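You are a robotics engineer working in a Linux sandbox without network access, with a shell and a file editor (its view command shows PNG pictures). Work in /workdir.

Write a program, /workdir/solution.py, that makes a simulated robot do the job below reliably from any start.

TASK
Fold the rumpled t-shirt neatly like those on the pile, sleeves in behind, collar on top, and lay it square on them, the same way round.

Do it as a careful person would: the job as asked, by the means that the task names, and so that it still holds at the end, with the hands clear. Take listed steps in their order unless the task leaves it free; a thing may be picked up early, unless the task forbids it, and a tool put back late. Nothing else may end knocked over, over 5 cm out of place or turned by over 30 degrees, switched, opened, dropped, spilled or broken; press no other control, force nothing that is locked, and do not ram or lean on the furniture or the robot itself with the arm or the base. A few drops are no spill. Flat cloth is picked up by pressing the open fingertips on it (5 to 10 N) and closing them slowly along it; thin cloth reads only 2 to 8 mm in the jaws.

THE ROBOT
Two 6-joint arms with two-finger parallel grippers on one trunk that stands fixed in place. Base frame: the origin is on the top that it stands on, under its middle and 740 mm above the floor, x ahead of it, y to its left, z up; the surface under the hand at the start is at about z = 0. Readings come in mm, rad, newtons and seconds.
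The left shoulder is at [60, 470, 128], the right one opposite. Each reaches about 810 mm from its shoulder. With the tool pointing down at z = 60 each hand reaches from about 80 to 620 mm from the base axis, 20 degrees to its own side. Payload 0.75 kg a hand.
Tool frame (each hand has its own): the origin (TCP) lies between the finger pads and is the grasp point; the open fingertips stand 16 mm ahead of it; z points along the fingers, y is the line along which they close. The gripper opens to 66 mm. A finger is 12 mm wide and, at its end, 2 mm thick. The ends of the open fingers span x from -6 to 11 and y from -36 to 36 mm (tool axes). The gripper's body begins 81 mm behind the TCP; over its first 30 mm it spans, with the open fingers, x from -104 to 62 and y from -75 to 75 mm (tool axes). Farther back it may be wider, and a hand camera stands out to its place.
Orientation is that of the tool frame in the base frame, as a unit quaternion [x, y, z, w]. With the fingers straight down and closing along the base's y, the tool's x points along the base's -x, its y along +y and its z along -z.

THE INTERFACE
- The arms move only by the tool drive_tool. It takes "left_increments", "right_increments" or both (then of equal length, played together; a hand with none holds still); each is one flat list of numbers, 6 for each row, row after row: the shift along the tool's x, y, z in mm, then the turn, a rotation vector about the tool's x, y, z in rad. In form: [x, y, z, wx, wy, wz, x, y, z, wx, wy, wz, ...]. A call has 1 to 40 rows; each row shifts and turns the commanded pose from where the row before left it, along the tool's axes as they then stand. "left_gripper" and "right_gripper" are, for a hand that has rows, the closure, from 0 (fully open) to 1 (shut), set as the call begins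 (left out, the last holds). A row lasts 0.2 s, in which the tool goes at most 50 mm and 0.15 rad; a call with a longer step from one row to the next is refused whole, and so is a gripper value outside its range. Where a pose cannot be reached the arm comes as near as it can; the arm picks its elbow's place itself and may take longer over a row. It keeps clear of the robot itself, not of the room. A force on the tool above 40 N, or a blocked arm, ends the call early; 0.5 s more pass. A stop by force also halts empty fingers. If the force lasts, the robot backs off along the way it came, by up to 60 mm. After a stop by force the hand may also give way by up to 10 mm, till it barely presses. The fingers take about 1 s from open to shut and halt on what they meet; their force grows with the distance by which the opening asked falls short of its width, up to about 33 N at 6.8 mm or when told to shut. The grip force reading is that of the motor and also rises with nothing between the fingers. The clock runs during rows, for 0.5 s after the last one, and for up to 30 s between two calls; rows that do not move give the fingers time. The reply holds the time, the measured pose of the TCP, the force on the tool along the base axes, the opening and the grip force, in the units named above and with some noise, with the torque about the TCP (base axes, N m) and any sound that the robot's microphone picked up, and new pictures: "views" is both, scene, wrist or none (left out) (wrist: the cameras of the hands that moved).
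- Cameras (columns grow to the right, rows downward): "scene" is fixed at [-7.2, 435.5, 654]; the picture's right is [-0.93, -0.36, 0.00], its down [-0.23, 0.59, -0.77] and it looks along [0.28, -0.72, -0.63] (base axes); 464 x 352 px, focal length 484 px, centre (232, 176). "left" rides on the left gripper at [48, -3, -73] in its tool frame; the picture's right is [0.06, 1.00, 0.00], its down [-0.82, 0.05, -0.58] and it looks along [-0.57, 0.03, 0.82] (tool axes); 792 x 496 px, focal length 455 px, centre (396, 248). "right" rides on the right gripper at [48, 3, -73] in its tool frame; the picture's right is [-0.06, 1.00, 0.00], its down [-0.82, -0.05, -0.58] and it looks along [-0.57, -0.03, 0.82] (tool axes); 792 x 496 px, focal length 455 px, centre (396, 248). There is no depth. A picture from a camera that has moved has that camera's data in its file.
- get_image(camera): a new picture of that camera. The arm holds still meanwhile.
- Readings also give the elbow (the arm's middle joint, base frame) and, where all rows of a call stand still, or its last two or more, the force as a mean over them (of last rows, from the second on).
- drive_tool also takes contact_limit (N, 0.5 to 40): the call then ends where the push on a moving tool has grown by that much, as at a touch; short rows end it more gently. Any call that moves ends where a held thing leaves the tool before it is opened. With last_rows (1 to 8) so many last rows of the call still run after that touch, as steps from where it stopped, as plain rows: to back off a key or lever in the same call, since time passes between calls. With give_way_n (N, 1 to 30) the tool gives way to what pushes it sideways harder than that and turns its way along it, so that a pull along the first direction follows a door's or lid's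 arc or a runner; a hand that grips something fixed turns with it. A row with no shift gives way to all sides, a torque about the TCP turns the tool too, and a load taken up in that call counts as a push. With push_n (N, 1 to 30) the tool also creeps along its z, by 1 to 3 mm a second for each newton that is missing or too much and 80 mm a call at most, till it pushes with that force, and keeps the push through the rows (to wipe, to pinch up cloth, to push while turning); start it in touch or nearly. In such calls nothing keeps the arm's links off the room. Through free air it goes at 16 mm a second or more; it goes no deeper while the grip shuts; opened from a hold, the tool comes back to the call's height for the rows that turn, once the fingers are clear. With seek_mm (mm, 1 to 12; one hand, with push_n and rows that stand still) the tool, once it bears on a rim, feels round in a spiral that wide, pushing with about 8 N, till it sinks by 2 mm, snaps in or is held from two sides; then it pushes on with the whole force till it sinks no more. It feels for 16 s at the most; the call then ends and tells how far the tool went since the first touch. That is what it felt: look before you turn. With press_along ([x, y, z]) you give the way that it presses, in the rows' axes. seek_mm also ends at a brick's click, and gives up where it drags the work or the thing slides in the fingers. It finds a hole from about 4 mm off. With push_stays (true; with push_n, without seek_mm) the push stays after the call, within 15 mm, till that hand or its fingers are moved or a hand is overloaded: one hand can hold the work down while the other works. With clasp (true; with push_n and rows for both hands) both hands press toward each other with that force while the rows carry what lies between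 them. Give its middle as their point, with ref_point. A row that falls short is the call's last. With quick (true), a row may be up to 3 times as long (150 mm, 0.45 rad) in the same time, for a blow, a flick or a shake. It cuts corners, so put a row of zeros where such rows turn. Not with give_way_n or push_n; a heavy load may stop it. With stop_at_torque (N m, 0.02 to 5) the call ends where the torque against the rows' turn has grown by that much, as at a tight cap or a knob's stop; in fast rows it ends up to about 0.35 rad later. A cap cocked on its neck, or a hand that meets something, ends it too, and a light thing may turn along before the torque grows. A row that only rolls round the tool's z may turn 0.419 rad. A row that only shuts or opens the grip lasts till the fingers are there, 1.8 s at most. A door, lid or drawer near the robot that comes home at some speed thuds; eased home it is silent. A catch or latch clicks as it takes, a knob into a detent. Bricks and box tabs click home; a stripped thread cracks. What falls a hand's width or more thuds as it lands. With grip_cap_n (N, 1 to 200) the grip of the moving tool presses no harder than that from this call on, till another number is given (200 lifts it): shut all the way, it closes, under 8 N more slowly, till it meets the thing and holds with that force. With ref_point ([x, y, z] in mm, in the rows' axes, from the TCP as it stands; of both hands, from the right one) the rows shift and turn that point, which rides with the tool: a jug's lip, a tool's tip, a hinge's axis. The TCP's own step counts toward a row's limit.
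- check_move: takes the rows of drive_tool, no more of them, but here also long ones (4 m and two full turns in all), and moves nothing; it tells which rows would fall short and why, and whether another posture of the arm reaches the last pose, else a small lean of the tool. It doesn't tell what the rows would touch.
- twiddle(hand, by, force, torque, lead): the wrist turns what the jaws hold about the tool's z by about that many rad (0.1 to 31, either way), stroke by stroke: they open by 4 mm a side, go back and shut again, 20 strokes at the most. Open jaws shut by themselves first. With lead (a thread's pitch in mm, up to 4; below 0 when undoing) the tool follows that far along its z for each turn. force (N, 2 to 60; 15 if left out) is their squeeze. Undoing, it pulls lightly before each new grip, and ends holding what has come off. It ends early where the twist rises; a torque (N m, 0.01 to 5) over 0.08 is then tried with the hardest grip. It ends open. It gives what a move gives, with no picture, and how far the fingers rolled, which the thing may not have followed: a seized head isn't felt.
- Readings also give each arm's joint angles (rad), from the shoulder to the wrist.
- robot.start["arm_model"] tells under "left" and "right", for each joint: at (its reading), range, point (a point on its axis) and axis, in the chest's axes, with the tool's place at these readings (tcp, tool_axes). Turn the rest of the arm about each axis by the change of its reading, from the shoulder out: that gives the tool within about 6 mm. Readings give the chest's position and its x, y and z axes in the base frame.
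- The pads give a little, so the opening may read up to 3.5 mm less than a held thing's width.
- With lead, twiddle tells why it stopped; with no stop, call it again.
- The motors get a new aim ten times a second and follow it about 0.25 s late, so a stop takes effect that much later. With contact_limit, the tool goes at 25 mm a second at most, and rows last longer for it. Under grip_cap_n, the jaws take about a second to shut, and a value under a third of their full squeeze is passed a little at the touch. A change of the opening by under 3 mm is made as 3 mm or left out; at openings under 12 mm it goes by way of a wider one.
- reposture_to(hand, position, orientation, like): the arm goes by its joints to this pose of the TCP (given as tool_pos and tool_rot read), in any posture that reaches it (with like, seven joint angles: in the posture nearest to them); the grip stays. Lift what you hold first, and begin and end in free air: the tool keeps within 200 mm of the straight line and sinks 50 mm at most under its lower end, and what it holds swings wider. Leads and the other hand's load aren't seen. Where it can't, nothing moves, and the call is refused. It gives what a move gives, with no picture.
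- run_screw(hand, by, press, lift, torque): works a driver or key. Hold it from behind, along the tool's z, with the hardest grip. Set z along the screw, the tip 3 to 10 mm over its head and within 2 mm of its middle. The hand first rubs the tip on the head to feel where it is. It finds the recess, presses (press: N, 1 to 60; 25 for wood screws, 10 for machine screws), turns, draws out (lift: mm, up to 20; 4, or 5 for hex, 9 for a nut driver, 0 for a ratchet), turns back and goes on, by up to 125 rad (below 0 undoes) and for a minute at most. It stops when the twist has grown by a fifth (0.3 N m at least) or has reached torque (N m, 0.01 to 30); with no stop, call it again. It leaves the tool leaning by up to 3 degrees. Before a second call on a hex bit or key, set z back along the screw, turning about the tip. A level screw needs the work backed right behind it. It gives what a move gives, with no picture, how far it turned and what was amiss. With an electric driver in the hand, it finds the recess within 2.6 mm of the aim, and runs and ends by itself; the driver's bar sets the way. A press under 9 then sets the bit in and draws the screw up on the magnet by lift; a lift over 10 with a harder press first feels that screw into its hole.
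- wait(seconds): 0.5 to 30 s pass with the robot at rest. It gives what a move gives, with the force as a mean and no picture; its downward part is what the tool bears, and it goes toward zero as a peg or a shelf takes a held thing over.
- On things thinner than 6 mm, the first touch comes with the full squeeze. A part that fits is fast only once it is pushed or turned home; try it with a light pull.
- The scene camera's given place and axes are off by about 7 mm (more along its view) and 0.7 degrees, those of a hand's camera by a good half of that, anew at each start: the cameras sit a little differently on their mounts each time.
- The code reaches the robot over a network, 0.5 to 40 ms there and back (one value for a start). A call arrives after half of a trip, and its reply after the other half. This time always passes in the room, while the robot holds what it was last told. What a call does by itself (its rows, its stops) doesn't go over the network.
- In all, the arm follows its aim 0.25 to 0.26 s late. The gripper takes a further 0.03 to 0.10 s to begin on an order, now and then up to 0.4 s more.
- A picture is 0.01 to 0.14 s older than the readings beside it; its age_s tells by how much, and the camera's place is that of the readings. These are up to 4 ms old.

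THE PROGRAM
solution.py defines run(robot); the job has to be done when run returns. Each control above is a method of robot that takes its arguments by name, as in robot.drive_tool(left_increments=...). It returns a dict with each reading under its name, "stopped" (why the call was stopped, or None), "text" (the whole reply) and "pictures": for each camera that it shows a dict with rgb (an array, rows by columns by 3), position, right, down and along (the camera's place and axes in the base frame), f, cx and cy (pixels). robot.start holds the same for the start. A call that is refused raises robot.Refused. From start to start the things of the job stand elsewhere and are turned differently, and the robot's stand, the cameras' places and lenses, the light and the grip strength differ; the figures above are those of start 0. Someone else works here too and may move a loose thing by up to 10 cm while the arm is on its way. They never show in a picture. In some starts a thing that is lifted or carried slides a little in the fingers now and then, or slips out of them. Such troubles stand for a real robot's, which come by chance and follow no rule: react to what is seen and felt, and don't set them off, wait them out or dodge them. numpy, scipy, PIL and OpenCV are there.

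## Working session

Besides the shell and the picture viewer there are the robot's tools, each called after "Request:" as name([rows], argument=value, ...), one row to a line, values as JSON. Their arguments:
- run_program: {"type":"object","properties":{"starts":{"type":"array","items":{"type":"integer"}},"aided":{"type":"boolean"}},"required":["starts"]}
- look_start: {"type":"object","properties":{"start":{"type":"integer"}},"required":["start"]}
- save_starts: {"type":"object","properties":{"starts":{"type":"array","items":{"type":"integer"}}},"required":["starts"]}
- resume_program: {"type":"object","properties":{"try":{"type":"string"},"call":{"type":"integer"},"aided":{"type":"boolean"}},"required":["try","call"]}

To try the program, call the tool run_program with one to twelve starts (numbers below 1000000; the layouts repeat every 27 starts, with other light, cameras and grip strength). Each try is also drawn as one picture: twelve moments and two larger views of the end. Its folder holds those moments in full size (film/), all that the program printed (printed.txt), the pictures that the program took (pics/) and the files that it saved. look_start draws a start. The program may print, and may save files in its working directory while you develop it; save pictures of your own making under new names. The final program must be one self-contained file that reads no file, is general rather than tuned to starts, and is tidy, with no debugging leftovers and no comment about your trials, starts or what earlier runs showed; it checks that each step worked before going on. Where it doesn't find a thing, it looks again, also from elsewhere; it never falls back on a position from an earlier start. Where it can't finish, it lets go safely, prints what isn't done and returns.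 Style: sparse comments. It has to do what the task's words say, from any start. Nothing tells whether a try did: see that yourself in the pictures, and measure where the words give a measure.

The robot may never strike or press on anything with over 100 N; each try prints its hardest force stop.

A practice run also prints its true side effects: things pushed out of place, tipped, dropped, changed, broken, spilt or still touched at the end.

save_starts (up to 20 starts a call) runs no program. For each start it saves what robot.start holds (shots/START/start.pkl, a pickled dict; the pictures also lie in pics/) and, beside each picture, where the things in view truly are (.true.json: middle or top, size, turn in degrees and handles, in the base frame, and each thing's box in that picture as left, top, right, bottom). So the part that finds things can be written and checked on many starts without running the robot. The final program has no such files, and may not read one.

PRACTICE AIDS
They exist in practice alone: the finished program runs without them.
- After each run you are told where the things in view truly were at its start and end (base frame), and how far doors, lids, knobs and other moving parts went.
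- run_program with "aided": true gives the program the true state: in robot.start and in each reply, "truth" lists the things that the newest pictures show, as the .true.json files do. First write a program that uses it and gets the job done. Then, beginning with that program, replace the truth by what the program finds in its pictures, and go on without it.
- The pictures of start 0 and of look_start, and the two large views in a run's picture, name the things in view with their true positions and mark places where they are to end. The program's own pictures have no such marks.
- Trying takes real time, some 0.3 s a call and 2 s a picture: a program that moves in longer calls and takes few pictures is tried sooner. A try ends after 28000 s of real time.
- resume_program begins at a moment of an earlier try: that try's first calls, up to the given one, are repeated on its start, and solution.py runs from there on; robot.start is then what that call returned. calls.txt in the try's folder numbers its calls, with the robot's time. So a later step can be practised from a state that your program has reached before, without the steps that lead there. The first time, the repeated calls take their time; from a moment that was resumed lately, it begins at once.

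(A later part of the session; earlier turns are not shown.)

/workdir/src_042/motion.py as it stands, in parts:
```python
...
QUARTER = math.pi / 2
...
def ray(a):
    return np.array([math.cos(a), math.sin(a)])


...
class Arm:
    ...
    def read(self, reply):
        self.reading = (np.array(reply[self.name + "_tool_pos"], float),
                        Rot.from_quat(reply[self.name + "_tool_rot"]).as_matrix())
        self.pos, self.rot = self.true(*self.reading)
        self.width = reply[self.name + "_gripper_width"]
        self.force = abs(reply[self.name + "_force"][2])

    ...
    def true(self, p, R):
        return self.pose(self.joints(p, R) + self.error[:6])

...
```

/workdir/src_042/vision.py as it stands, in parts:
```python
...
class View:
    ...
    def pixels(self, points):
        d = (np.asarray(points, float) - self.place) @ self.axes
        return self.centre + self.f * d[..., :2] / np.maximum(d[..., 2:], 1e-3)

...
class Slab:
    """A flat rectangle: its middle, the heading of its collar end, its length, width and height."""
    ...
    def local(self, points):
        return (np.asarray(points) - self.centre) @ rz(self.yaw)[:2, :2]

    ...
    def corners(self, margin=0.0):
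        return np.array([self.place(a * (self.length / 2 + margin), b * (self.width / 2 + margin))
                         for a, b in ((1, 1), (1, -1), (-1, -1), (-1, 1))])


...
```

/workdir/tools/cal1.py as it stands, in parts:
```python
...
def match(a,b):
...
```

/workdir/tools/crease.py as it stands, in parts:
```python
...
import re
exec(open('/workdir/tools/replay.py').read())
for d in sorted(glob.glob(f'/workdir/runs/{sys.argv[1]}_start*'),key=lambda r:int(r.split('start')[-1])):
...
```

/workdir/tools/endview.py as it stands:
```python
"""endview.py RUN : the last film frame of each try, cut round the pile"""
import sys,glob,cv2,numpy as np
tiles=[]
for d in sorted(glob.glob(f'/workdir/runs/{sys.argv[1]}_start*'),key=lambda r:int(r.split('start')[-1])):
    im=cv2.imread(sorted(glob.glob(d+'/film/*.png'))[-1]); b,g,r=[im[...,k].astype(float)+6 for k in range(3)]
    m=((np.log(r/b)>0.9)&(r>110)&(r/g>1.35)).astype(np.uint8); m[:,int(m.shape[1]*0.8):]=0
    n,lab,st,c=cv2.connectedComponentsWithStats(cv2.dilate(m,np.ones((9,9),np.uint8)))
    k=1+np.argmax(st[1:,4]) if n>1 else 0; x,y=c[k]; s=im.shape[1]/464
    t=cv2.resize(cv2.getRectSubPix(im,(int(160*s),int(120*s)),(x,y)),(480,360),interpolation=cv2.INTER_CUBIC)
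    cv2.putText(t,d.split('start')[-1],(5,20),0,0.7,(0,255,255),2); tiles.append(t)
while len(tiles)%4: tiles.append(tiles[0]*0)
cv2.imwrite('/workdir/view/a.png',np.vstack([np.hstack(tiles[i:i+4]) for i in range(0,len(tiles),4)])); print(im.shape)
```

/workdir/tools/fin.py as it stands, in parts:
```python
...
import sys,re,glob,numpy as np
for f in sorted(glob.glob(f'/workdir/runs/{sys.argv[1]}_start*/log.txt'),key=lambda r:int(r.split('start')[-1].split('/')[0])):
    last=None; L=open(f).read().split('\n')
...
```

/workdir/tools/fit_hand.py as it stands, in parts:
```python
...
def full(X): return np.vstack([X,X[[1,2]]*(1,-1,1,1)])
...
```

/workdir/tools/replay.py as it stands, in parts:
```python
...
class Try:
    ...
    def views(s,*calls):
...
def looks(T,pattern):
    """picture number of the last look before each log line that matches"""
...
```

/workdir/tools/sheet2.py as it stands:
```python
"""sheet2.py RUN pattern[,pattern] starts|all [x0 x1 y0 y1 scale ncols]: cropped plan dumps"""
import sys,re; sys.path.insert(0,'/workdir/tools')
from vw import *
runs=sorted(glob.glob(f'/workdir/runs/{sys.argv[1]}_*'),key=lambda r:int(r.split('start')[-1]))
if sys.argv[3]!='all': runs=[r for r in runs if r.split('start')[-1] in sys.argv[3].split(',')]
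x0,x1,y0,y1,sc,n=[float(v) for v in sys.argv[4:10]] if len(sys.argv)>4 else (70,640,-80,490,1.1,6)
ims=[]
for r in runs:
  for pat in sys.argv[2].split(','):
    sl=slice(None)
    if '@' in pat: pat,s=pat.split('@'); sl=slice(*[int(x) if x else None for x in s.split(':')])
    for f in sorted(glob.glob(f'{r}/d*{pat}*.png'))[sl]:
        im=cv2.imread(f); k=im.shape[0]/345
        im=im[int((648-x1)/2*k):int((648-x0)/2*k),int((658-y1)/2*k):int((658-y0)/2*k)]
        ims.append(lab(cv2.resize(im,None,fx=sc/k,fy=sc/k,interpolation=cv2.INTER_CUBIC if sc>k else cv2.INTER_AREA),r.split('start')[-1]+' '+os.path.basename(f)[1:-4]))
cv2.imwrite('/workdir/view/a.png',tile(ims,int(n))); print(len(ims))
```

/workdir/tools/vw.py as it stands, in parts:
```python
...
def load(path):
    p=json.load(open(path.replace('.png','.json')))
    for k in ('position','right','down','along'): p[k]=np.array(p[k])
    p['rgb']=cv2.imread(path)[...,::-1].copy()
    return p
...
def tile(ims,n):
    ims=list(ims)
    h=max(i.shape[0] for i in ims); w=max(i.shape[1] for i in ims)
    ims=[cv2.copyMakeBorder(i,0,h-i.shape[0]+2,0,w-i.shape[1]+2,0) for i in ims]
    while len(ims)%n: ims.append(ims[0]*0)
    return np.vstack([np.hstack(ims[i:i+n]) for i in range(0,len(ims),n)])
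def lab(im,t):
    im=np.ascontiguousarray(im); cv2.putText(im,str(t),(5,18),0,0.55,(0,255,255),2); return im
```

Request:
run_program(starts=[124,125,126,127,128,129,130,131,132,133,134,135], aided=true)

```text
start 124: the program ran to its end; ended at 255 s after 111 calls; force stops 0; side effects: none; picture: runs/042_start124/film.png
truly, at the start (base frame, mm): orange t-shirt middle [235.0, 86.0, 26.0], its own corners (two of the hem, then the upper outer ends) [[249.0, 73.0, 1.0], [241.0, 140.0, 1.0], [236.0, 181.0, 5.0], [265.0, -8.0, 1.0]], the middle of its top edge [282.0, 192.0, 1.0], 24% lying open; folded orange t-shirt middle [177.0, -183.0, 31.0], turned -75.0 degrees; folded orange t-shirt middle [190.0, -182.0, 10.0], turned -78.0 degrees
truly, at the end (base frame, mm): orange t-shirt middle [168.0, -183.0, 56.0], its own corners (two of the hem, then the upper outer ends) [[230.0, -80.0, 48.0], [253.0, -208.0, 50.0], [184.0, -161.0, 57.0], [136.0, -193.0, 46.0]], the middle of its top edge [281.0, -158.0, 43.0], 29% lying open

start 125: the program ran to its end; ended at 243 s after 110 calls; force stops 0; side effects: none; picture: runs/042_start125/film.png
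truly, at the start (base frame, mm): orange t-shirt middle [171.0, 25.0, 26.0], its own corners (two of the hem, then the upper outer ends) [[187.0, 14.0, 1.0], [168.0, 78.0, 1.0], [155.0, 118.0, 5.0], [217.0, -63.0, 1.0]], the middle of its top edge [199.0, 136.0, 1.0], 24% lying open; folded orange t-shirt middle [201.0, -214.0, 31.0], turned -75.0 degrees; folded orange t-shirt middle [214.0, -213.0, 10.0], turned -78.0 degrees
truly, at the end (base frame, mm): orange t-shirt middle [186.0, -223.0, 58.0], its own corners (two of the hem, then the upper outer ends) [[241.0, -138.0, 54.0], [261.0, -230.0, 52.0], [167.0, -235.0, 51.0], [141.0, -183.0, 56.0]], the middle of its top edge [304.0, -191.0, 43.0], 29% lying open

start 126: the program ran to its end; ended at 400 s after 175 calls; force stops 0; side effects: none; picture: runs/042_start126/film.png
truly, at the start (base frame, mm): orange t-shirt middle [247.0, 96.0, 26.0], its own corners (two of the hem, then the upper outer ends) [[266.0, 96.0, 1.0], [213.0, 137.0, 1.0], [179.0, 162.0, 5.0], [335.0, 52.0, 1.0]], the middle of its top edge [204.0, 203.0, 1.0], 24% lying open; folded orange t-shirt middle [246.0, -284.0, 31.0], turned -108.0 degrees; folded orange t-shirt middle [253.0, -293.0, 10.0], turned -111.0 degrees
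truly, at the end (base frame, mm): orange t-shirt middle [226.0, -283.0, 56.0], its own corners (two of the hem, then the upper outer ends) [[322.0, -255.0, 55.0], [288.0, -328.0, 48.0], [237.0, -271.0, 47.0], [204.0, -231.0, 50.0]], the middle of its top edge [340.0, -317.0, 43.0], 30% lying open; folded orange t-shirt middle [247.0, -282.0, 31.0], turned -108.0 degrees; folded orange t-shirt middle [253.0, -292.0, 10.0], turned -110.0 degrees

start 127: the program ran to its end; ended at 252 s after 112 calls; force stops 0; side effects: none; picture: runs/042_start127/film.png
truly, at the start (base frame, mm): orange t-shirt middle [171.0, 176.0, 26.0], its own corners (two of the hem, then the upper outer ends) [[188.0, 167.0, 1.0], [162.0, 229.0, 1.0], [145.0, 267.0, 5.0], [227.0, 94.0, 1.0]], the middle of its top edge [186.0, 290.0, 1.0], 24% lying open; folded orange t-shirt middle [256.0, -220.0, 31.0], turned -89.0 degrees; folded orange t-shirt middle [267.0, -228.0, 10.0], turned -92.0 degrees
truly, at the end (base frame, mm): orange t-shirt middle [242.0, -221.0, 57.0], its own corners (two of the hem, then the upper outer ends) [[321.0, -185.0, 56.0], [315.0, -248.0, 50.0], [298.0, -185.0, 56.0], [203.0, -213.0, 46.0]], the middle of its top edge [351.0, -214.0, 43.0], 28% lying open; folded orange t-shirt middle [257.0, -218.0, 31.0], turned -88.0 degrees

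start 128: the program ran to its end; ended at 260 s after 112 calls; force stops 0; side effects: none; picture: runs/042_start128/film.png
truly, at the start (base frame, mm): orange t-shirt middle [256.0, -68.0, 26.0], its own corners (two of the hem, then the upper outer ends) [[275.0, -67.0, 1.0], [220.0, -28.0, 1.0], [186.0, -4.0, 5.0], [347.0, -108.0, 1.0]], the middle of its top edge [209.0, 37.0, 1.0], 24% lying open; folded orange t-shirt middle [254.0, -276.0, 31.0], turned -68.0 degrees; folded orange t-shirt middle [267.0, -279.0, 10.0], turned -71.0 degrees
truly, at the end (base frame, mm): orange t-shirt middle [243.0, -277.0, 56.0], its own corners (two of the hem, then the upper outer ends) [[296.0, -228.0, 49.0], [322.0, -289.0, 50.0], [260.0, -231.0, 52.0], [196.0, -245.0, 58.0]], the middle of its top edge [353.0, -234.0, 44.0], 29% lying open; folded orange t-shirt middle [254.0, -268.0, 31.0], turned -67.0 degrees; folded orange t-shirt middle [267.0, -272.0, 10.0], turned -70.0 degrees

start 129: the program ran to its end; ended at 309 s after 133 calls; force stops 0; side effects: none; picture: runs/042_start129/film.png
truly, at the start (base frame, mm): orange t-shirt middle [192.0, 121.0, 26.0], its own corners (two of the hem, then the upper outer ends) [[209.0, 113.0, 1.0], [182.0, 174.0, 1.0], [164.0, 212.0, 5.0], [250.0, 40.0, 1.0]], the middle of its top edge [205.0, 236.0, 1.0], 24% lying open; folded orange t-shirt middle [236.0, -271.0, 31.0], turned -74.0 degrees; folded orange t-shirt middle [249.0, -270.0, 10.0], turned -76.0 degrees
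truly, at the end (base frame, mm): orange t-shirt middle [221.0, -274.0, 55.0], its own corners (two of the hem, then the upper outer ends) [[281.0, -216.0, 53.0], [300.0, -283.0, 51.0], [258.0, -228.0, 53.0], [187.0, -260.0, 46.0]], the middle of its top edge [338.0, -245.0, 43.0], 30% lying open; folded orange t-shirt middle [236.0, -271.0, 31.0], turned -74.0 degrees; folded orange t-shirt middle [249.0, -270.0, 10.0], turned -76.0 degrees

start 130: the program ran to its end; ended at 252 s after 114 calls; force stops 0; side effects: none; picture: runs/042_start130/film.png
truly, at the start (base frame, mm): orange t-shirt middle [118.0, 150.0, 26.0], its own corners (two of the hem, then the upper outer ends) [[137.0, 146.0, 1.0], [95.0, 198.0, 1.0], [69.0, 231.0, 5.0], [194.0, 86.0, 1.0]], the middle of its top edge [102.0, 264.0, 1.0], 24% lying open; folded orange t-shirt middle [234.0, -202.0, 31.0], turned -97.0 degrees; folded orange t-shirt middle [243.0, -217.0, 10.0], turned -100.0 degrees
truly, at the end (base frame, mm): orange t-shirt middle [220.0, -196.0, 56.0], its own corners (two of the hem, then the upper outer ends) [[294.0, -173.0, 59.0], [290.0, -248.0, 52.0], [208.0, -202.0, 47.0], [189.0, -148.0, 52.0]], the middle of its top edge [340.0, -204.0, 43.0], 30% lying open

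start 131: the program ran to its end; ended at 254 s after 110 calls; force stops 0; side effects: none; picture: runs/042_start131/film.png
truly, at the start (base frame, mm): orange t-shirt middle [264.0, 38.0, 26.0], its own corners (two of the hem, then the upper outer ends) [[283.0, 35.0, 1.0], [238.0, 84.0, 1.0], [209.0, 115.0, 5.0], [344.0, -21.0, 1.0]], the middle of its top edge [240.0, 150.0, 1.0], 24% lying open; folded orange t-shirt middle [124.0, -230.0, 31.0], turned -100.0 degrees; folded orange t-shirt middle [132.0, -244.0, 10.0], turned -103.0 degrees
truly, at the end (base frame, mm): orange t-shirt middle [114.0, -229.0, 56.0], its own corners (two of the hem, then the upper outer ends) [[198.0, -213.0, 52.0], [181.0, -272.0, 49.0], [177.0, -200.0, 57.0], [86.0, -185.0, 54.0]], the middle of its top edge [225.0, -251.0, 43.0], 28% lying open

start 132: the program ran to its end; ended at 253 s after 111 calls; force stops 0; side effects: none; picture: runs/042_start132/film.png
truly, at the start (base frame, mm): orange t-shirt middle [246.0, 64.0, 26.0], its own corners (two of the hem, then the upper outer ends) [[262.0, 52.0, 1.0], [245.0, 117.0, 1.0], [234.0, 158.0, 5.0], [289.0, -26.0, 1.0]], the middle of its top edge [279.0, 174.0, 1.0], 24% lying open; folded orange t-shirt middle [108.0, -223.0, 31.0], turned -89.0 degrees; folded orange t-shirt middle [119.0, -230.0, 10.0], turned -91.0 degrees
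truly, at the end (base frame, mm): orange t-shirt middle [101.0, -228.0, 57.0], its own corners (two of the hem, then the upper outer ends) [[169.0, -196.0, 57.0], [164.0, -258.0, 57.0], [111.0, -227.0, 51.0], [72.0, -211.0, 53.0]], the middle of its top edge [208.0, -218.0, 46.0], 29% lying open

start 133: the program ran to its end; ended at 274 s after 122 calls; force stops 0; side effects: none; picture: runs/042_start133/film.png
truly, at the start (base frame, mm): orange t-shirt middle [170.0, 86.0, 26.0], its own corners (two of the hem, then the upper outer ends) [[187.0, 78.0, 1.0], [155.0, 137.0, 1.0], [135.0, 174.0, 5.0], [233.0, 9.0, 1.0]], the middle of its top edge [174.0, 201.0, 1.0], 24% lying open; folded orange t-shirt middle [175.0, -212.0, 31.0], turned -70.0 degrees; folded orange t-shirt middle [188.0, -214.0, 10.0], turned -72.0 degrees
truly, at the end (base frame, mm): orange t-shirt middle [165.0, -214.0, 54.0], its own corners (two of the hem, then the upper outer ends) [[219.0, -157.0, 51.0], [250.0, -227.0, 52.0], [172.0, -194.0, 46.0], [126.0, -191.0, 56.0]], the middle of its top edge [277.0, -174.0, 43.0], 31% lying open

start 134: the program ran to its end; ended at 253 s after 110 calls; force stops 0; side effects: none; picture: runs/042_start134/film.png
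truly, at the start (base frame, mm): orange t-shirt middle [264.0, -38.0, 26.0], its own corners (two of the hem, then the upper outer ends) [[278.0, -50.0, 1.0], [267.0, 16.0, 1.0], [260.0, 57.0, 5.0], [298.0, -130.0, 1.0]], the middle of its top edge [306.0, 70.0, 1.0], 24% lying open; folded orange t-shirt middle [228.0, -272.0, 31.0], turned -108.0 degrees; folded orange t-shirt middle [234.0, -281.0, 10.0], turned -110.0 degrees
truly, at the end (base frame, mm): orange t-shirt middle [209.0, -273.0, 56.0], its own corners (two of the hem, then the upper outer ends) [[284.0, -277.0, 54.0], [275.0, -334.0, 50.0], [235.0, -254.0, 51.0], [192.0, -237.0, 64.0]], the middle of its top edge [324.0, -314.0, 43.0], 29% lying open; folded orange t-shirt middle [228.0, -270.0, 31.0], turned -107.0 degrees

start 135: the program ran to its end; ended at 481 s after 208 calls; force stops 0; side effects: class tee is still touched; picture: runs/042_start135/film.png
truly, at the start (base frame, mm): orange t-shirt middle [238.0, -40.0, 26.0], its own corners (two of the hem, then the upper outer ends) [[253.0, -52.0, 1.0], [236.0, 13.0, 1.0], [225.0, 54.0, 5.0], [280.0, -130.0, 1.0]], the middle of its top edge [269.0, 70.0, 1.0], 24% lying open; folded orange t-shirt middle [175.0, -274.0, 31.0], turned -97.0 degrees; folded orange t-shirt middle [184.0, -289.0, 10.0], turned -100.0 degrees
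truly, at the end (base frame, mm): orange t-shirt middle [358.0, 266.0, 14.0], its own corners (two of the hem, then the upper outer ends) [[393.0, 31.0, 6.0], [309.0, 252.0, 1.0], [454.0, 519.0, 40.0], [238.0, 118.0, 9.0]], the middle of its top edge [405.0, 270.0, 33.0], 43% lying open; folded orange t-shirt middle [175.0, -274.0, 31.0], turned -97.0 degrees; folded orange t-shirt middle [184.0, -289.0, 10.0], turned -100.0 degrees
ended TimeUp
```

```bash
cd /workdir; python3 tools/fin.py 042; grep -H -E "TROUBLE|FAILS|DONE|packet |missed|lost|!!" runs/042_start*/log.txt | sed 's#runs/042_start##; s#/log.txt##' | cut -c1-200; python3 tools/endview.py 042
```

```text
124 t 253 corners out (-10,-11) (-17,2) (-2,-5) (-19,4) neck off 5 top 92.0  | [ 2.75 -0.05] 22   | -0.01 0.2   | [ 9.77 21.36 16.01] 28   is wider than the pile 37.37 45 
125 t 241 corners out (-13,-5) (-9,-9) (-15,4) (-9,-6) neck off -6 top 86.0  | [ 1.43 -7.66] 22   | 0.03 0.2   | [ 8.6 10.26 21.59] 28   is wider than the pile 31.85 45 
126 t 398 corners out (-21,-13) (-21,-2) (0,5) (5,-15) neck off 1 top 85.0  | [-3.39 -8.56] 22   | 0.05 0.2   | [ 4.83 1.18 25.79] 28   is wider than the pile 26.97 45 
127 t 250 corners out (-19,-17) (-14,0) (-12,0) (-14,-11) neck off 10 top 84.0  | [ 1.62 -5.66] 22   | 0.08 0.2   | [ 9.52 1.4 15.06] 28   is wider than the pile 16.46 45 
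128 t 257 corners out (-7,-12) (-2,-4) (-20,-1) (-11,-9) neck off -1 top 81.0  | [3.45 1.02] 22   | -0.0 0.2   | [ 9.07 17.58 14.34] 28   is wider than the pile 31.92 45 
129 t 307 corners out (-11,-17) (-13,-9) (-5,-4) (-6,-4) neck off -3 top 82.0  | [ 0.95 -0.44] 22   | 0.02 0.2   | [10.06 7.86 12.68] 28   is wider than the pile 20.54 45 
130 t 250 corners out (-16,3) (-22,-10) (-2,-4) (-2,0) neck off 4 top 79.0  | [1.02 7.52] 22   | 0.03 0.2   | [ 6.92 17.74 19.39] 28   is wider than the pile 37.12 45 
131 t 252 corners out (-14,-8) (-22,3) (-2,-9) (-16,-2) neck off 3 top 83.0  | [-2.41 -4.71] 22   | -0.05 0.2   | [ 8.3 9.2 15.32] 28   is wider than the pile 24.52 45 
132 t 251 corners out (-35,-3) (-15,-8) (-1,5) (1,-15) neck off 0 top 85.0  | [ 9.2 -9.16] 22   | 0.11 0.2   | [11.81 11.19 21.26] 28   is wider than the pile 32.45 45 
133 t 272 corners out (-6,1) (-6,-15) (-22,2) (-14,5) neck off -1 top 80.0  | [4.36 1.2 ] 22   | 0.06 0.2   | [13.21 16.07 17.92] 28   is wider than the pile 33.99 45 
134 t 251 corners out (-20,-8) (-13,3) (-16,5) (-5,-22) neck off -4 top 87.0  | [-1.14 -8.44] 22   | 0.05 0.2   | [ 8.66 0.6 19.31] 28   is wider than the pile 19.92 45 
124:[222] packet 222.0 189.86 -0.31 [190, 190, 189, 190, 189, 187, 188, 189, 191, 195, 197, 197, 199, 201]
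124:[253] DONE None
125:[212] packet 220.93 190.22 -0.3 [187, 187, 186, 187, 188, 189, 191, 189, 192, 194, 198, 200, 201, 199]
125:[241] DONE None
126:[52] missed ['right']
126:[115] missed ['left']
126:[366] packet 222.83 195.81 -0.3 [188, 186, 187, 189, 191, 193, 194, 197, 198, 200, 201, 202, 202, 202]
126:[398] DONE None
127:[221] packet 224.79 189.36 -0.35 [181, 183, 183, 184, 185, 187, 189, 190, 192, 193, 193, 192, 192, 192]
127:[250] DONE None
128:[227] packet 218.95 194.06 -0.35 [188, 189, 190, 190, 190, 193, 194, 194, 194, 197, 200, 203, 204, 205]
128:[257] DONE None
129:[276] packet 229.71 186.46 -0.3 [184, 184, 182, 182, 185, 186, 187, 186, 189, 191, 191, 192, 193, 191]
129:[307] DONE None
130:[221] packet 221.54 195.89 -0.37 [190, 190, 192, 193, 193, 194, 196, 196, 197, 199, 199, 200, 200, 201]
130:[250] DONE None
131:[221] packet 223.65 183.89 -0.34 [179, 180, 181, 181, 181, 182, 183, 185, 187, 189, 189, 190, 193, 195]
131:[252] DONE None
132:[221] packet 225.51 192.78 -0.3 [186, 188, 188, 187, 190, 191, 191, 194, 196, 199, 202, 201, 203, 203]
132:[251] DONE None
133:[242] packet 224.57 205.65 -0.32 [199, 199, 200, 201, 199, 201, 204, 207, 208, 209, 210, 211, 210, 208]
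133:[272] DONE None
134:[220] packet 223.97 195.59 -0.36 [186, 188, 189, 190, 193, 195, 195, 196, 199, 201, 206, 207, 206, 205]
134:[251] DONE None
135:[151] check the first fold is crooked [-9.93 -7.02 -2.11  2.8   5.71 14.69  9.75  4.67 -2.56 -3.5  -4.73 -7.75] 10 FAILS
135:[151] TROUBLE Trouble('the first fold is crooked') 
135:[290] packet 219.68 199.1 -0.35 [194, 194, 194, 195, 197, 197, 199, 199, 201, 202, 204, 204, 203, 203]
135:[290] check the collar is not in the middle -25.07 20 FAILS
135:[290] TROUBLE Trouble('the collar is not in the middle') 
135:    log('DONE', job.run())
(400, 640, 3)
```

View /workdir/view/a.png

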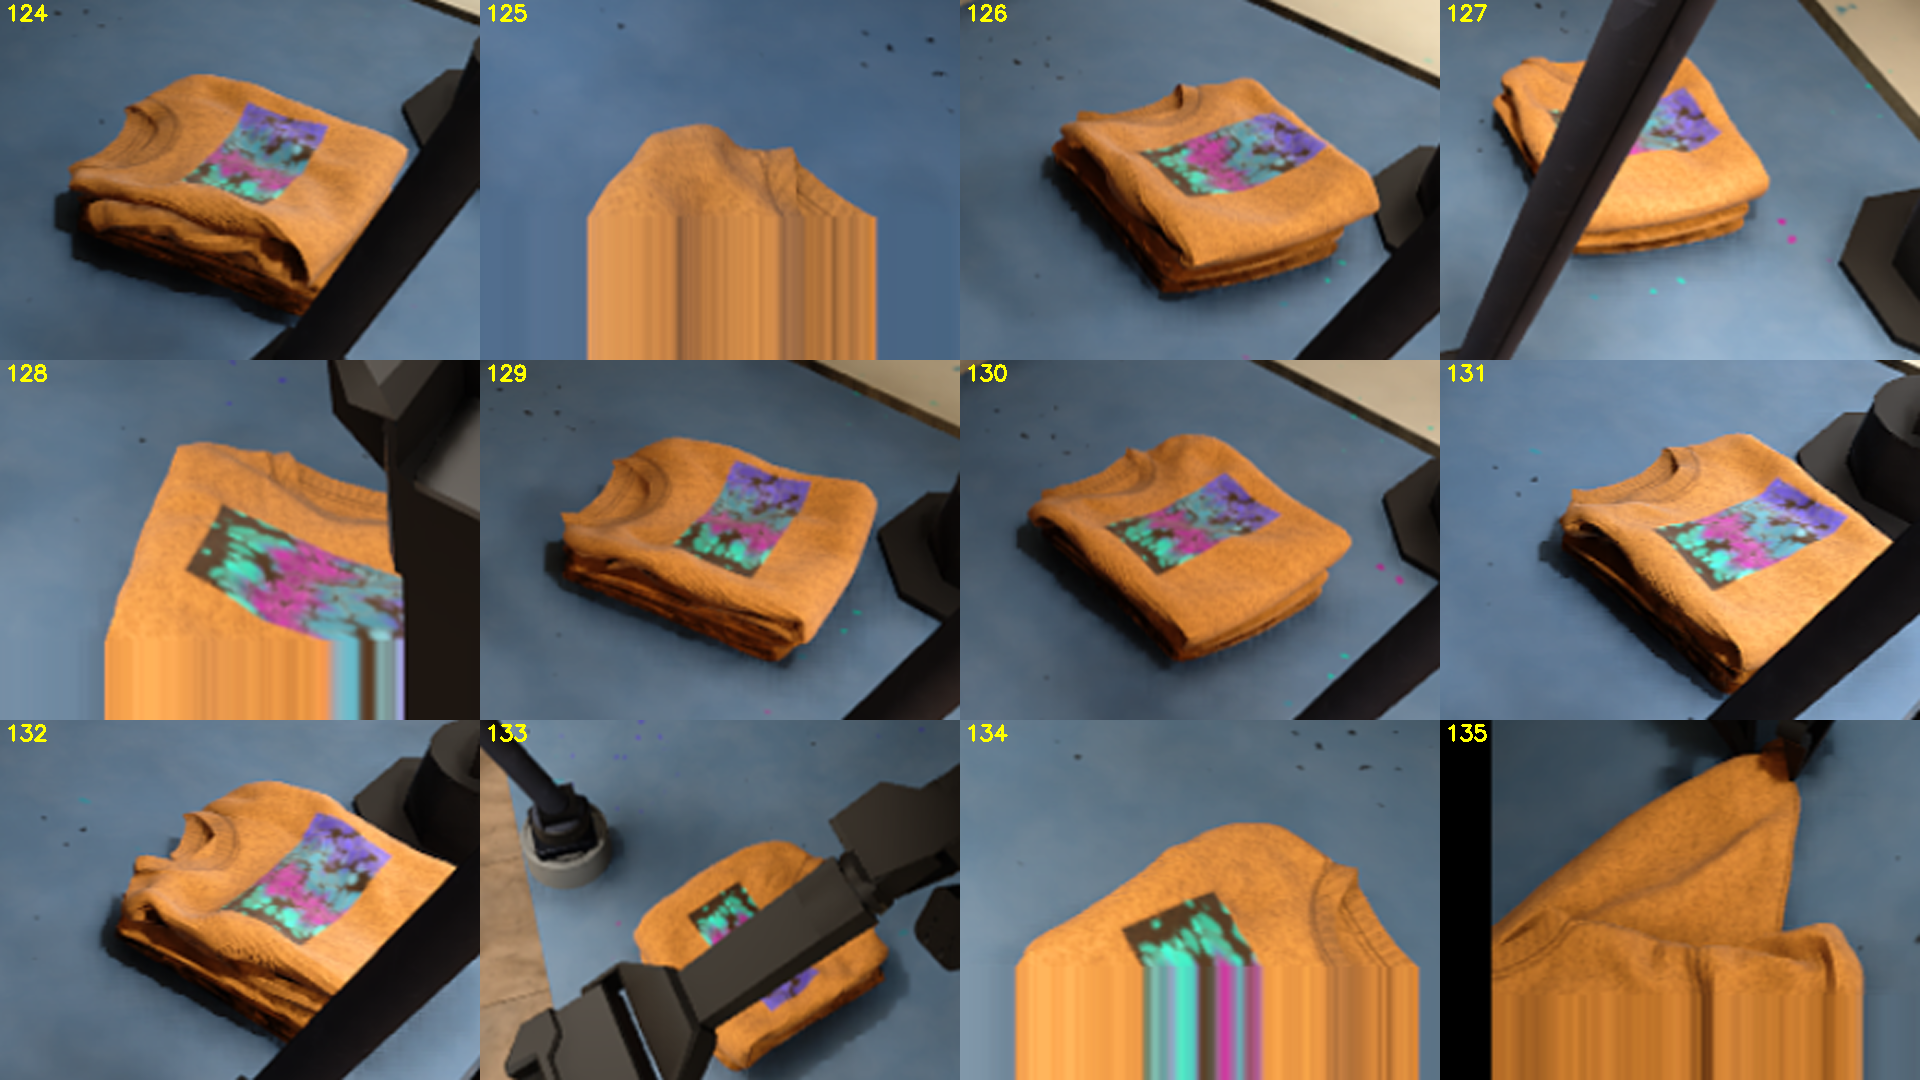

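```bash
cd /workdir && cat tools/fin.py; cat tools/replay.py; python3 -c "
import json
print(json.dumps(json.load(open('shots/3/pics/000_scene.true.json')))[:1500])"
```

```text
"""fin.py RUN : final checks against the true outline in the pile's frame (overhang front,left,rear,right beyond 229x189)"""
import sys,re,glob,numpy as np
for f in sorted(glob.glob(f'/workdir/runs/{sys.argv[1]}_start*/log.txt'),key=lambda r:int(r.split('start')[-1].split('/')[0])):
    last=None; L=open(f).read().split('\n')
    for i,l in enumerate(L):
        if 'truth' in l: last=l
        k=re.match(r'\[(\d+)\] pile \[(.*?)\] (\S+) (\S+) (\S+)',l)
        if not k: continue
        yaw=float(k[3]); c=np.array(k[2].split(),float); R=np.array([[np.cos(yaw),-np.sin(yaw)],[np.sin(yaw),np.cos(yaw)]])
        cs=(np.array(eval(re.search(r"'corners': (\[\[.*?\]\])",last)[1]))[:,:2]-c)@R; neck=(np.array(eval(re.search(r'neck (\[.*?\])',last)[1]))[:2]-c)@R
        o=[cs[np.argmax(cs@v)] for v in ((1,1),(1,-1),(-1,-1),(-1,1))]; ideal=np.array([(1,1),(1,-1),(-1,-1),(-1,1)])*(114,94)
        d=(np.array(o)-ideal)*np.sign(ideal)
        rest=' '.join(re.sub(r'\s+',' ',re.sub(r'\[\d+\] (check the shirt|print)','',m)) for m in L[i+1:i+6] if re.match(r'\[\d+\] (check the shirt)',m))
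        rest=re.sub(r"lies off the pile's middle|lies askew on the pile|hangs over the pile's edge",'|',rest)
        print(f.split('start')[-1].split('/')[0],'t',k[1],'corners out',' '.join('(%d,%d)'%tuple(x) for x in d),'neck off %d'%(neck[1]-(o[0][1]+o[1][1])/2),'top',re.search(r'top (\S+)',last)[1],rest)
"""Rebuilds the calibrated views of a try: Try('023_start19').views(call numbers)"""
import sys,os,json,glob,pickle; sys.path.insert(0,'/workdir/tools')
from vw import *
def source(*names): return ''.join(open(f'/workdir/src/{n}.py').read() for n in names)
exec(source('motion','vision','shape','hands','job')); log=lambda *a:None; dump=lambda *a,**k:None; VARY=lambda n,o:o[0]
_s0=pickle.load(open('/workdir/shots/0/start.pkl','rb'))
class Try:
    def __init__(s,name):
        s.dir=f'/workdir/runs/{name}'; s.st=st=pickle.load(open(s.dir+'/state.pkl','rb'))
        class R: start=dict(_s0,**st['start'])
        s.job=j=Job(R); j.wall=st['wall']; j.left_end, j.right_end = st.get('ends', (640, -520)); j.note_pile(Slab(**st['pile'])); s.mount={}
        for a in j.arms:
            p=_s0['pictures'][a.name]; P,Q=a.reading
            s.mount[a.name]=(Q.T@(np.array(p['position'])-P),Q.T@np.column_stack([p['right'],p['down'],p['along']]))
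            a.error,f=st['arms'][a.name]; a.fingers=np.unpackbits(f)[:496*792].reshape(496,792)>0
        s.calls=sorted({int(os.path.basename(f)[:3]) for f in glob.glob(s.dir+'/pics/*_left.png')+glob.glob(s.dir+'/pics/*_right.png')})
    def views(s,*calls):
        out=[]
        for c in calls:
            for a in s.job.arms:
                f=f'{s.dir}/pics/{c:03d}_{a.name}.png'
                if not os.path.exists(f): continue
                p=load(f); t,M=s.mount[a.name]; Q=Rot.from_matrix(np.column_stack([p['right'],p['down'],p['along']])@M.T).as_matrix()
                a.reading=(p['position']-Q@t,Q); out.append(View(p,a))
        return out
def plan_image(views,z,mask=None,polys=(),box=(20,420,-460,-60),sc=2):
    acc=np.zeros(SHAPE+(3,),np.float32); w=np.zeros(SHAPE,np.float32)
    for v in views:
        k=v.plan(~v.arm.fingers,z)*(0.02+0.98*v.plan(v.cloth|v.table|v.print,z)); acc+=v.plan(v.rgb,z)*k[...,None]; w+=k
    im=np.ascontiguousarray((acc/(w[...,None]+1e-9))[...,::-1].astype(np.uint8)); c=lambda p: tuple(int(round(x)) for x in ((np.asarray(p)[:2]-ORIGIN)/CELL)[::-1])
    if mask is not None: im[grown(mask,1)&~mask]=(0,255,0)
    for k,poly in enumerate(polys): cv2.polylines(im,[np.array([c(p) for p in poly])],True,[(255,255,255),(255,0,0),(0,0,255),(0,255,255)][k%4],1)
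    x0,x1,y0,y1=box; im=im[::-1,::-1][int((648-x1)/2):int((648-x0)/2),int((658-y1)/2):int((658-y0)/2)]
    return cv2.resize(im,None,fx=sc,fy=sc,interpolation=cv2.INTER_CUBIC)
import re
def looks(T,pattern):
    """picture number of the last look before each log line that matches"""
    L=open(T.dir+'/log.txt').read().split('\n'); pos={}
    for c in T.calls:
        f=f'{T.dir}/pics/{c:03d}_right.json'
        if os.path.exists(f):
            p=json.load(open(f)); t,M=T.mount['right']; g=lambda *k:[p[x] for x in k if x in p][0]
            p=load(f[:-4]+'png'); Q=np.column_stack([p['right'],p['down'],p['along']])@M.T; pos[c]=p['position']-Q@t
    out=[]
    for i,l in enumerate(L):
        if re.match(r'\[\d+\] '+pattern,l):
            m=[m for m in L[:i] if re.search(r'#\d+ n\d+ .*R\[',m)][-1]; n=int(re.search(r'#(\d+)',m)[1]); r=np.array(eval(re.search(r'R(\[.*?\])',m)[1]))
            out.append((min([c for c in pos if c>=n],key=lambda c:np.linalg.norm(pos[c]-r)+0.02*(c-n)),i,L))
    return out
{"time_s": 0.0, "things": [{"name": "orange t-shirt", "centre": [169.0, 112.0, 26.0], "corners": [[177.0, 226.0, 8.0], [52.0, 122.0, 5.0], [125.0, 21.0, 31.0], [286.0, 45.0, 8.0]], "top_z": 73.0, "own_corners": [[187.0, 109.0, 1.0], [141.0, 158.0, 1.0], [112.0, 188.0, 5.0], [250.0, 55.0, 1.0]], "lies_open": 0.24, "neck": [143.0, 224.0, 1.0], "box": [182, 204, 282, 323]}, {"name": "folded orange t-shirt", "centre": [217.0, -230.0, 31.0], "size": [189.0, 229.0, 21.0], "yaw": -111.0, "tilt": 0, "foot_top_z": [21.0, 42.0], "box": [268, 123, 373, 195]}, {"name": "folded orange t-shirt", "centre": [223.0, -238.0, 10.0], "size": [189.0, 229.0, 21.0], "yaw": -114.0, "tilt": 0, "foot_top_z": [-2.0, 22.0], "box": [269, 144, 370, 198]}]}
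```

```bash
cd /workdir && cat > tools/stacks.py <<'EOF'
exec(open('/workdir/tools/replay.py').read())
run=sys.argv[1]; tiles=[]
for d in sorted(glob.glob(f'/workdir/runs/{run}_start*')):
    name=os.path.basename(d); T=Try(name)
    for c,i,L in looks(T,r'pile \['):
        v=T.views(c); k=re.match(r'\[(\d+)\] pile \[(.*?)\] (\S+)',L[i]); P=Slab(np.array(k[2].split(),float),float(k[3]),229,189)
        polys=[P.corners()]; tr=[m for m in L[:i] if 'truth' in m]
        if tr: polys.append(np.array(eval(re.search(r"'corners': (\[\[.*?\]\])",tr[-1])[1]))[:,:2])
        row=[]
        for w in v:
            n=330; a=(np.arange(n)-n/2)*0.95; G=P.centre+(-a[:,None,None])*ray(P.yaw)+(-a[None,:,None])*ray(P.yaw+QUARTER)
            px=w.pixels(np.concatenate([G,np.full((n,n,1),58.0)],-1)).astype(np.float32)
            im=np.ascontiguousarray(cv2.remap(w.rgb,px[...,0]-.5,px[...,1]-.5,cv2.INTER_LINEAR)[...,::-1])
            for q,col in zip(polys,((255,255,255),(255,0,0))): cv2.polylines(im,[np.round(n/2-P.local(q)[:,::-1]/0.95).astype(np.int32)],True,col,1)
            row.append(im)
        t=np.hstack(row); cv2.putText(t,name,(3,14),0,0.5,(0,255,255),1); tiles.append(t)
while len(tiles)%3: tiles.append(tiles[0]*0)
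cv2.imwrite('/workdir/view/a.png',np.vstack([np.hstack(tiles[i:i+3]) for i in range(0,len(tiles),3)]))
EOF
python3 tools/stacks.py 042
```

```text
(no output)
```

View /workdir/view/a.png

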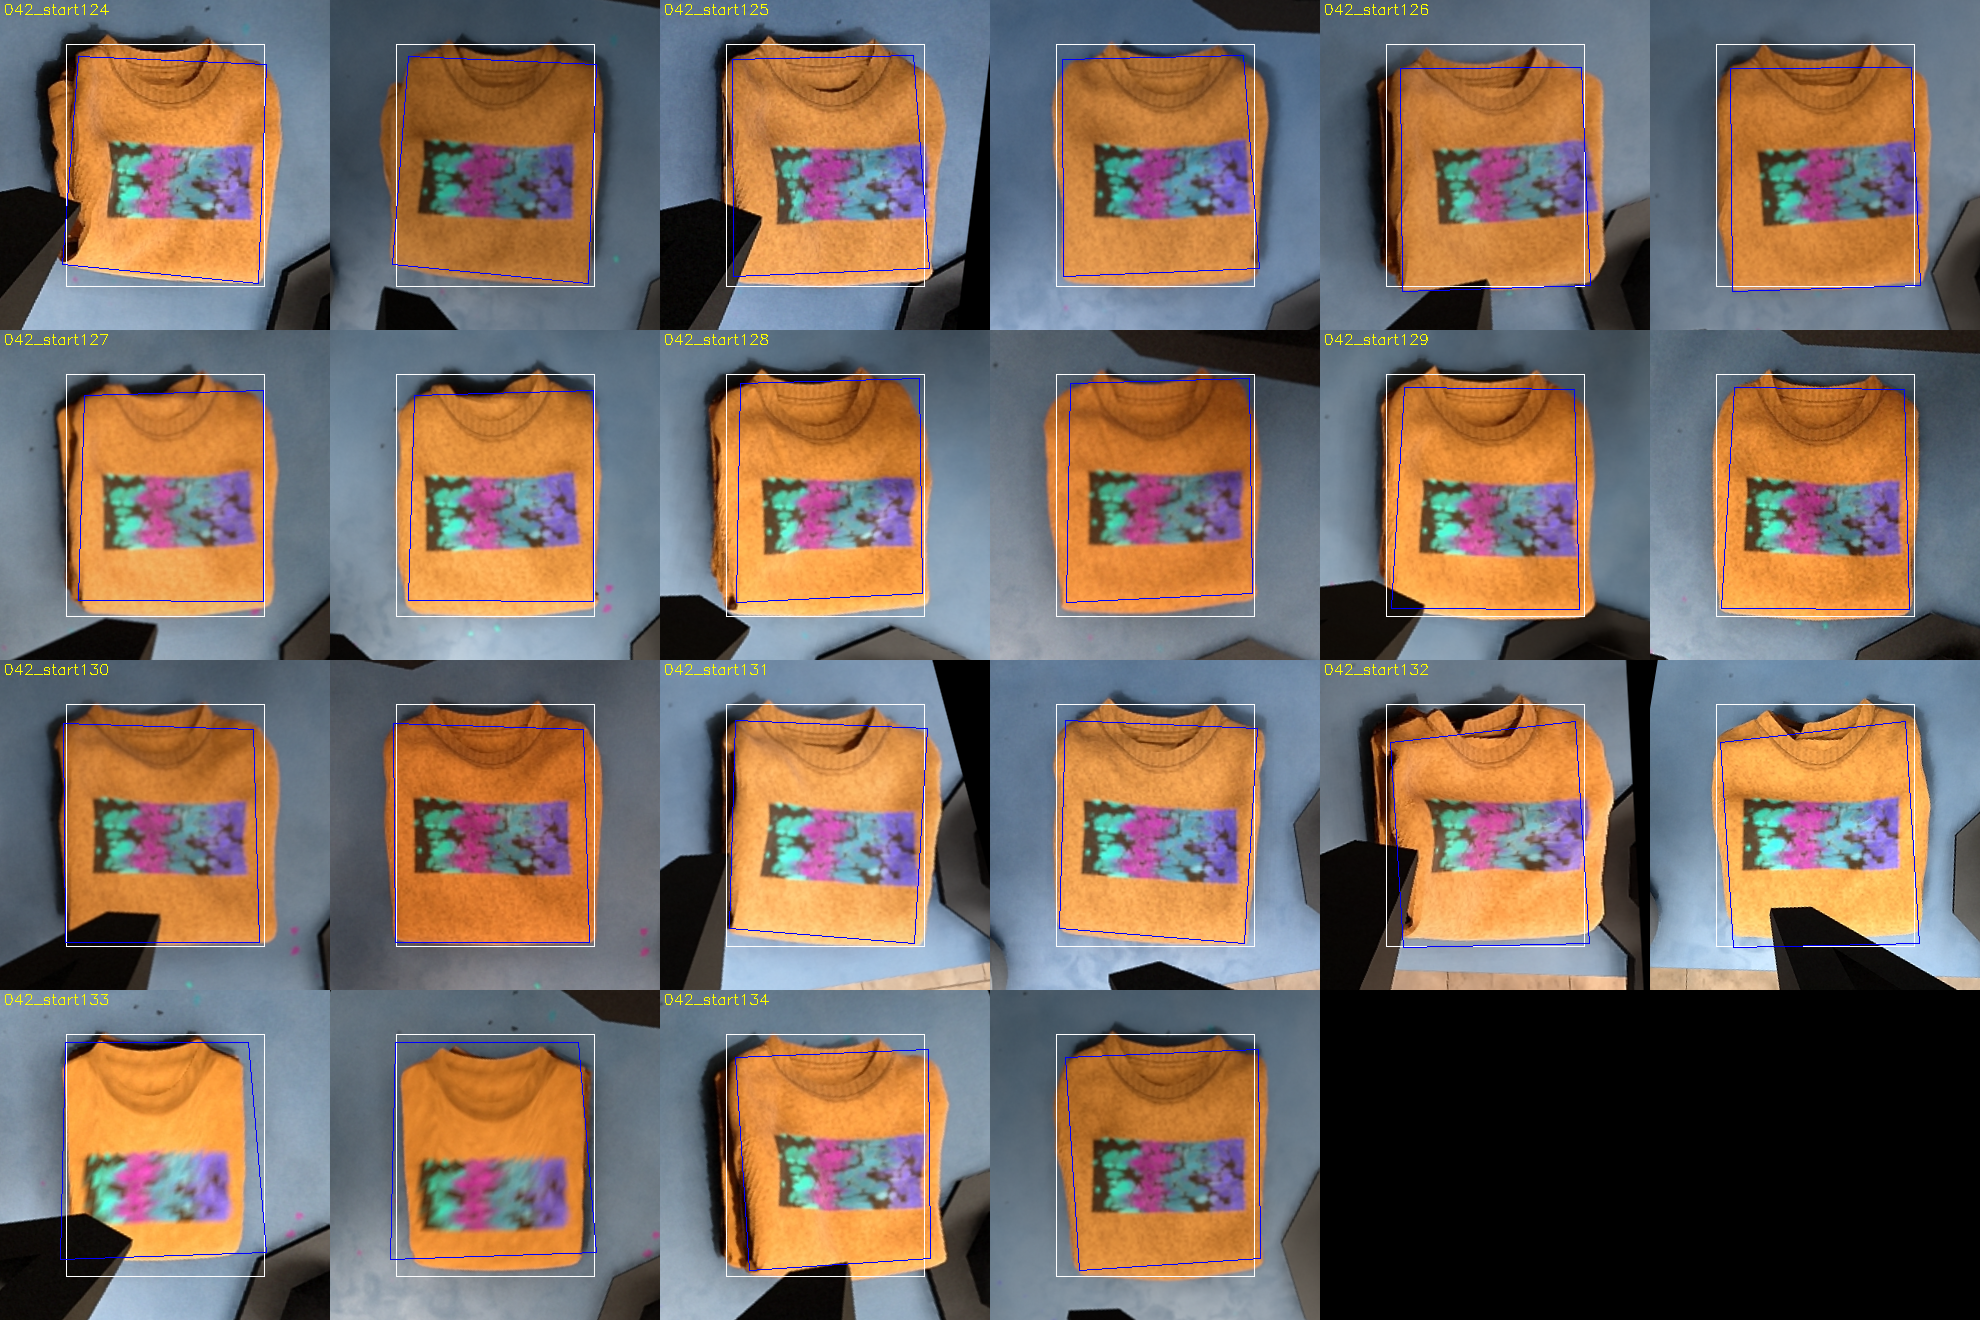

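```bash
cd /workdir && grep -v -E "truth|^\[[0-9]+\]   #|unseen 0|touch|shut" runs/042_start135/log.txt | cut -c1-190 | head -70; python3 tools/sheet2.py 042 look,tip,side,shoulder,line,half,strip,turned,packet 135 70 640 -80 560 0.95 6 >/dev/null; python3 - <<'EOF'
import sys; sys.path.insert(0,'/workdir/tools')
from vw import *
ims=[]
for f in sorted(glob.glob('/workdir/runs/042_start135/d*.png')):
    im=cv2.imread(f); im=im[4:290,40:370]; ims.append(lab(im,os.path.basename(f)[1:-4]))
cv2.imwrite('/workdir/view/a.png',tile(ims,6))
EOF
```

```text
[0] layout 20
[16] survey [424, 412] 644.0 546.0 -560.0 {'centre': array([ 171.08914146, -277.0691257 ]), 'yaw': -0.12135029669173036, 'length': np.float64(220.0), 'width': np.float64(181.0), 'top': 37.0}
[16] shirt 0.28 65.56 428.38 184.94 -0.22 161.03 False True False
[39] span 452.86
[61] shirt 0.65 3.04 366.96 167.31 -2.3 85.21 False False True
[61] lay flat [221 142] 300.55 -0.96 1.0 272
[86] unseen 45
[88] unseen still 0
[88] shirt 1.01 2.45 418.91 298.81 1.7 9.26 True True True
[88] lay flat [120 133] 358 -0.13 -1 272
[116] unseen 31
[118] unseen still 0
[118] shirt 1.05 1.38 432.56 305.39 1.56 16.06 True True False
[121] pile again {'centre': array([ 170.40322732, -277.6891852 ]), 'yaw': -0.1226800908567327, 'length': np.float64(218.4), 'width': np.float64(180.0), 'top': 37.0}
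[121] line 382.04
[121] lay flat [94. 94.] 376 0.01 -1 272
[121] no plan the left hand cannot get to [562. 391. 296.] and the right hand cannot get to [562.  15. 296.]
[121] no plan the left hand cannot get to [562. 391. 296.] and the right hand cannot get to [562.  15. 296.]
[121] no plan the left hand cannot get to [562. 391. 296.] and the right hand cannot get to [562.  15. 296.]
[121] no plan the left hand cannot get to [562. 391. 296.] and the right hand cannot get to [562.  15. 296.]
[121] no plan the left hand cannot get to [562. 391. 296.] and the right hand cannot get to [562.  15. 296.]
[121] lay flat [94. 94.] 376 0.01 -1 255
[149] unseen 34
[151] unseen still 0
[151] flap left 150.42
[151] flap right 56.23
[151] check the first fold is crooked [-9.93 -7.02 -2.11  2.8   5.71 14.69  9.75  4.67 -2.56 -3.5  -4.73 -7.75] 10 FAILS
[151] TROUBLE Trouble('the first fold is crooked') 
[153] unseen 36
[155] unseen still 0
[155] shirt 0.87 2.19 425.56 252.06 1.62 48.72 False True False
[155] lay flat [120 133] 358 -0.05 -1 272
[182] unseen 31
[185] unseen still 0
[185] shirt 1.03 1.83 430.37 294.93 1.56 15.67 True True False
[187] pile again {'centre': array([ 170.41510259, -277.59960393]), 'yaw': -0.11533379480874473, 'length': np.float64(218.0), 'width': np.float64(180.0), 'top': 37.0}
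[187] line 376.25
[187] lay flat [94. 94.] 376 0.04 -1 272
[187] no plan the left hand cannot get to [562. 391. 296.] and the right hand cannot get to [562.  15. 296.]
[187] no plan the left hand cannot get to [562. 391. 296.] and the right hand cannot get to [562.  15. 296.]
[187] no plan the left hand cannot get to [562. 391. 296.] and the right hand cannot get to [562.  15. 296.]
[187] no plan the left hand cannot get to [562. 391. 296.] and the right hand cannot get to [562.  15. 296.]
[187] no plan the left hand cannot get to [562. 391. 296.] and the right hand cannot get to [562.  15. 296.]
[187] lay flat [94. 94.] 376 0.04 -1 255
[216] unseen 13
[216] flap left 136.58
[216] flap right 66.16
[216] check the first fold is crooked [ 0.98  0.82  0.68  0.53  0.38 -1.76 -1.91 -4.04  1.8  -0.35 -0.49  3.35] 10 
[216] check the second sleeve does not lie flat -15.42 28 
[216] check the hem does not lie flat 7.16 22 
[245] strip 427.19 178.21 1.59 [320.32152123 211.47987569] [176, 178, 178, 180, 178, 180, 178, 178, 180, 176, 178, 178, 176, 172]
[245] check the folded sides are bunched up 2.19 22 
[245] check the sides are not folded straight [ 6.21  8.21  8.21 10.21  8.21  9.92  8.13  8.21 10.21  6.    8.21  8.21
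  6.05  2.21] 26 
[256] slid [0. 3. 4.] [-6.  0. 13.]
[265] strip 427.44 181.66 2.78 [335.2425686 105.278063 ] [180, 183, 183, 183, 182, 182, 182, 182, 183, 177, 177, 180, 177, 175]
[265] check the folded sides are bunched up 2.44 22 
[265] check the sides are not folded straight [ 9.9  12.95 12.95 13.18 12.48 11.55 11.77 12.48 12.72  6.63  7.33  9.9
  7.33  4.98] 26 
[273] as held -0.07 1.12
[281] at [-5.  2. -1.] [ -6.  -1. -12.]
[288] pile again {'centre': array([ 170.48980634, -277.82345835]), 'yaw': -0.11528761422319533, 'length': np.float64(219.0), 'width': np.float64(180.0), 'top': 37.0}
[290] packet 219.68 199.1 -0.35 [194, 194, 194, 195, 197, 197, 199, 199, 201, 202, 204, 204, 203, 203]
[290] check the folded shirt has not the pile's length -9.32 20 
[290] check the folded shirt has not the pile's width [ 5.72  5.72  5.9   7.41  8.97  9.47 11.35 10.85 13.42 13.92 15.8  16.48
 15.29 15.29] 27 
[290] check the collar is not in the middle -25.07 20 FAILS
[290] TROUBLE Trouble('the collar is not in the middle') 
[292] unseen 32
[294] unseen still 0
```

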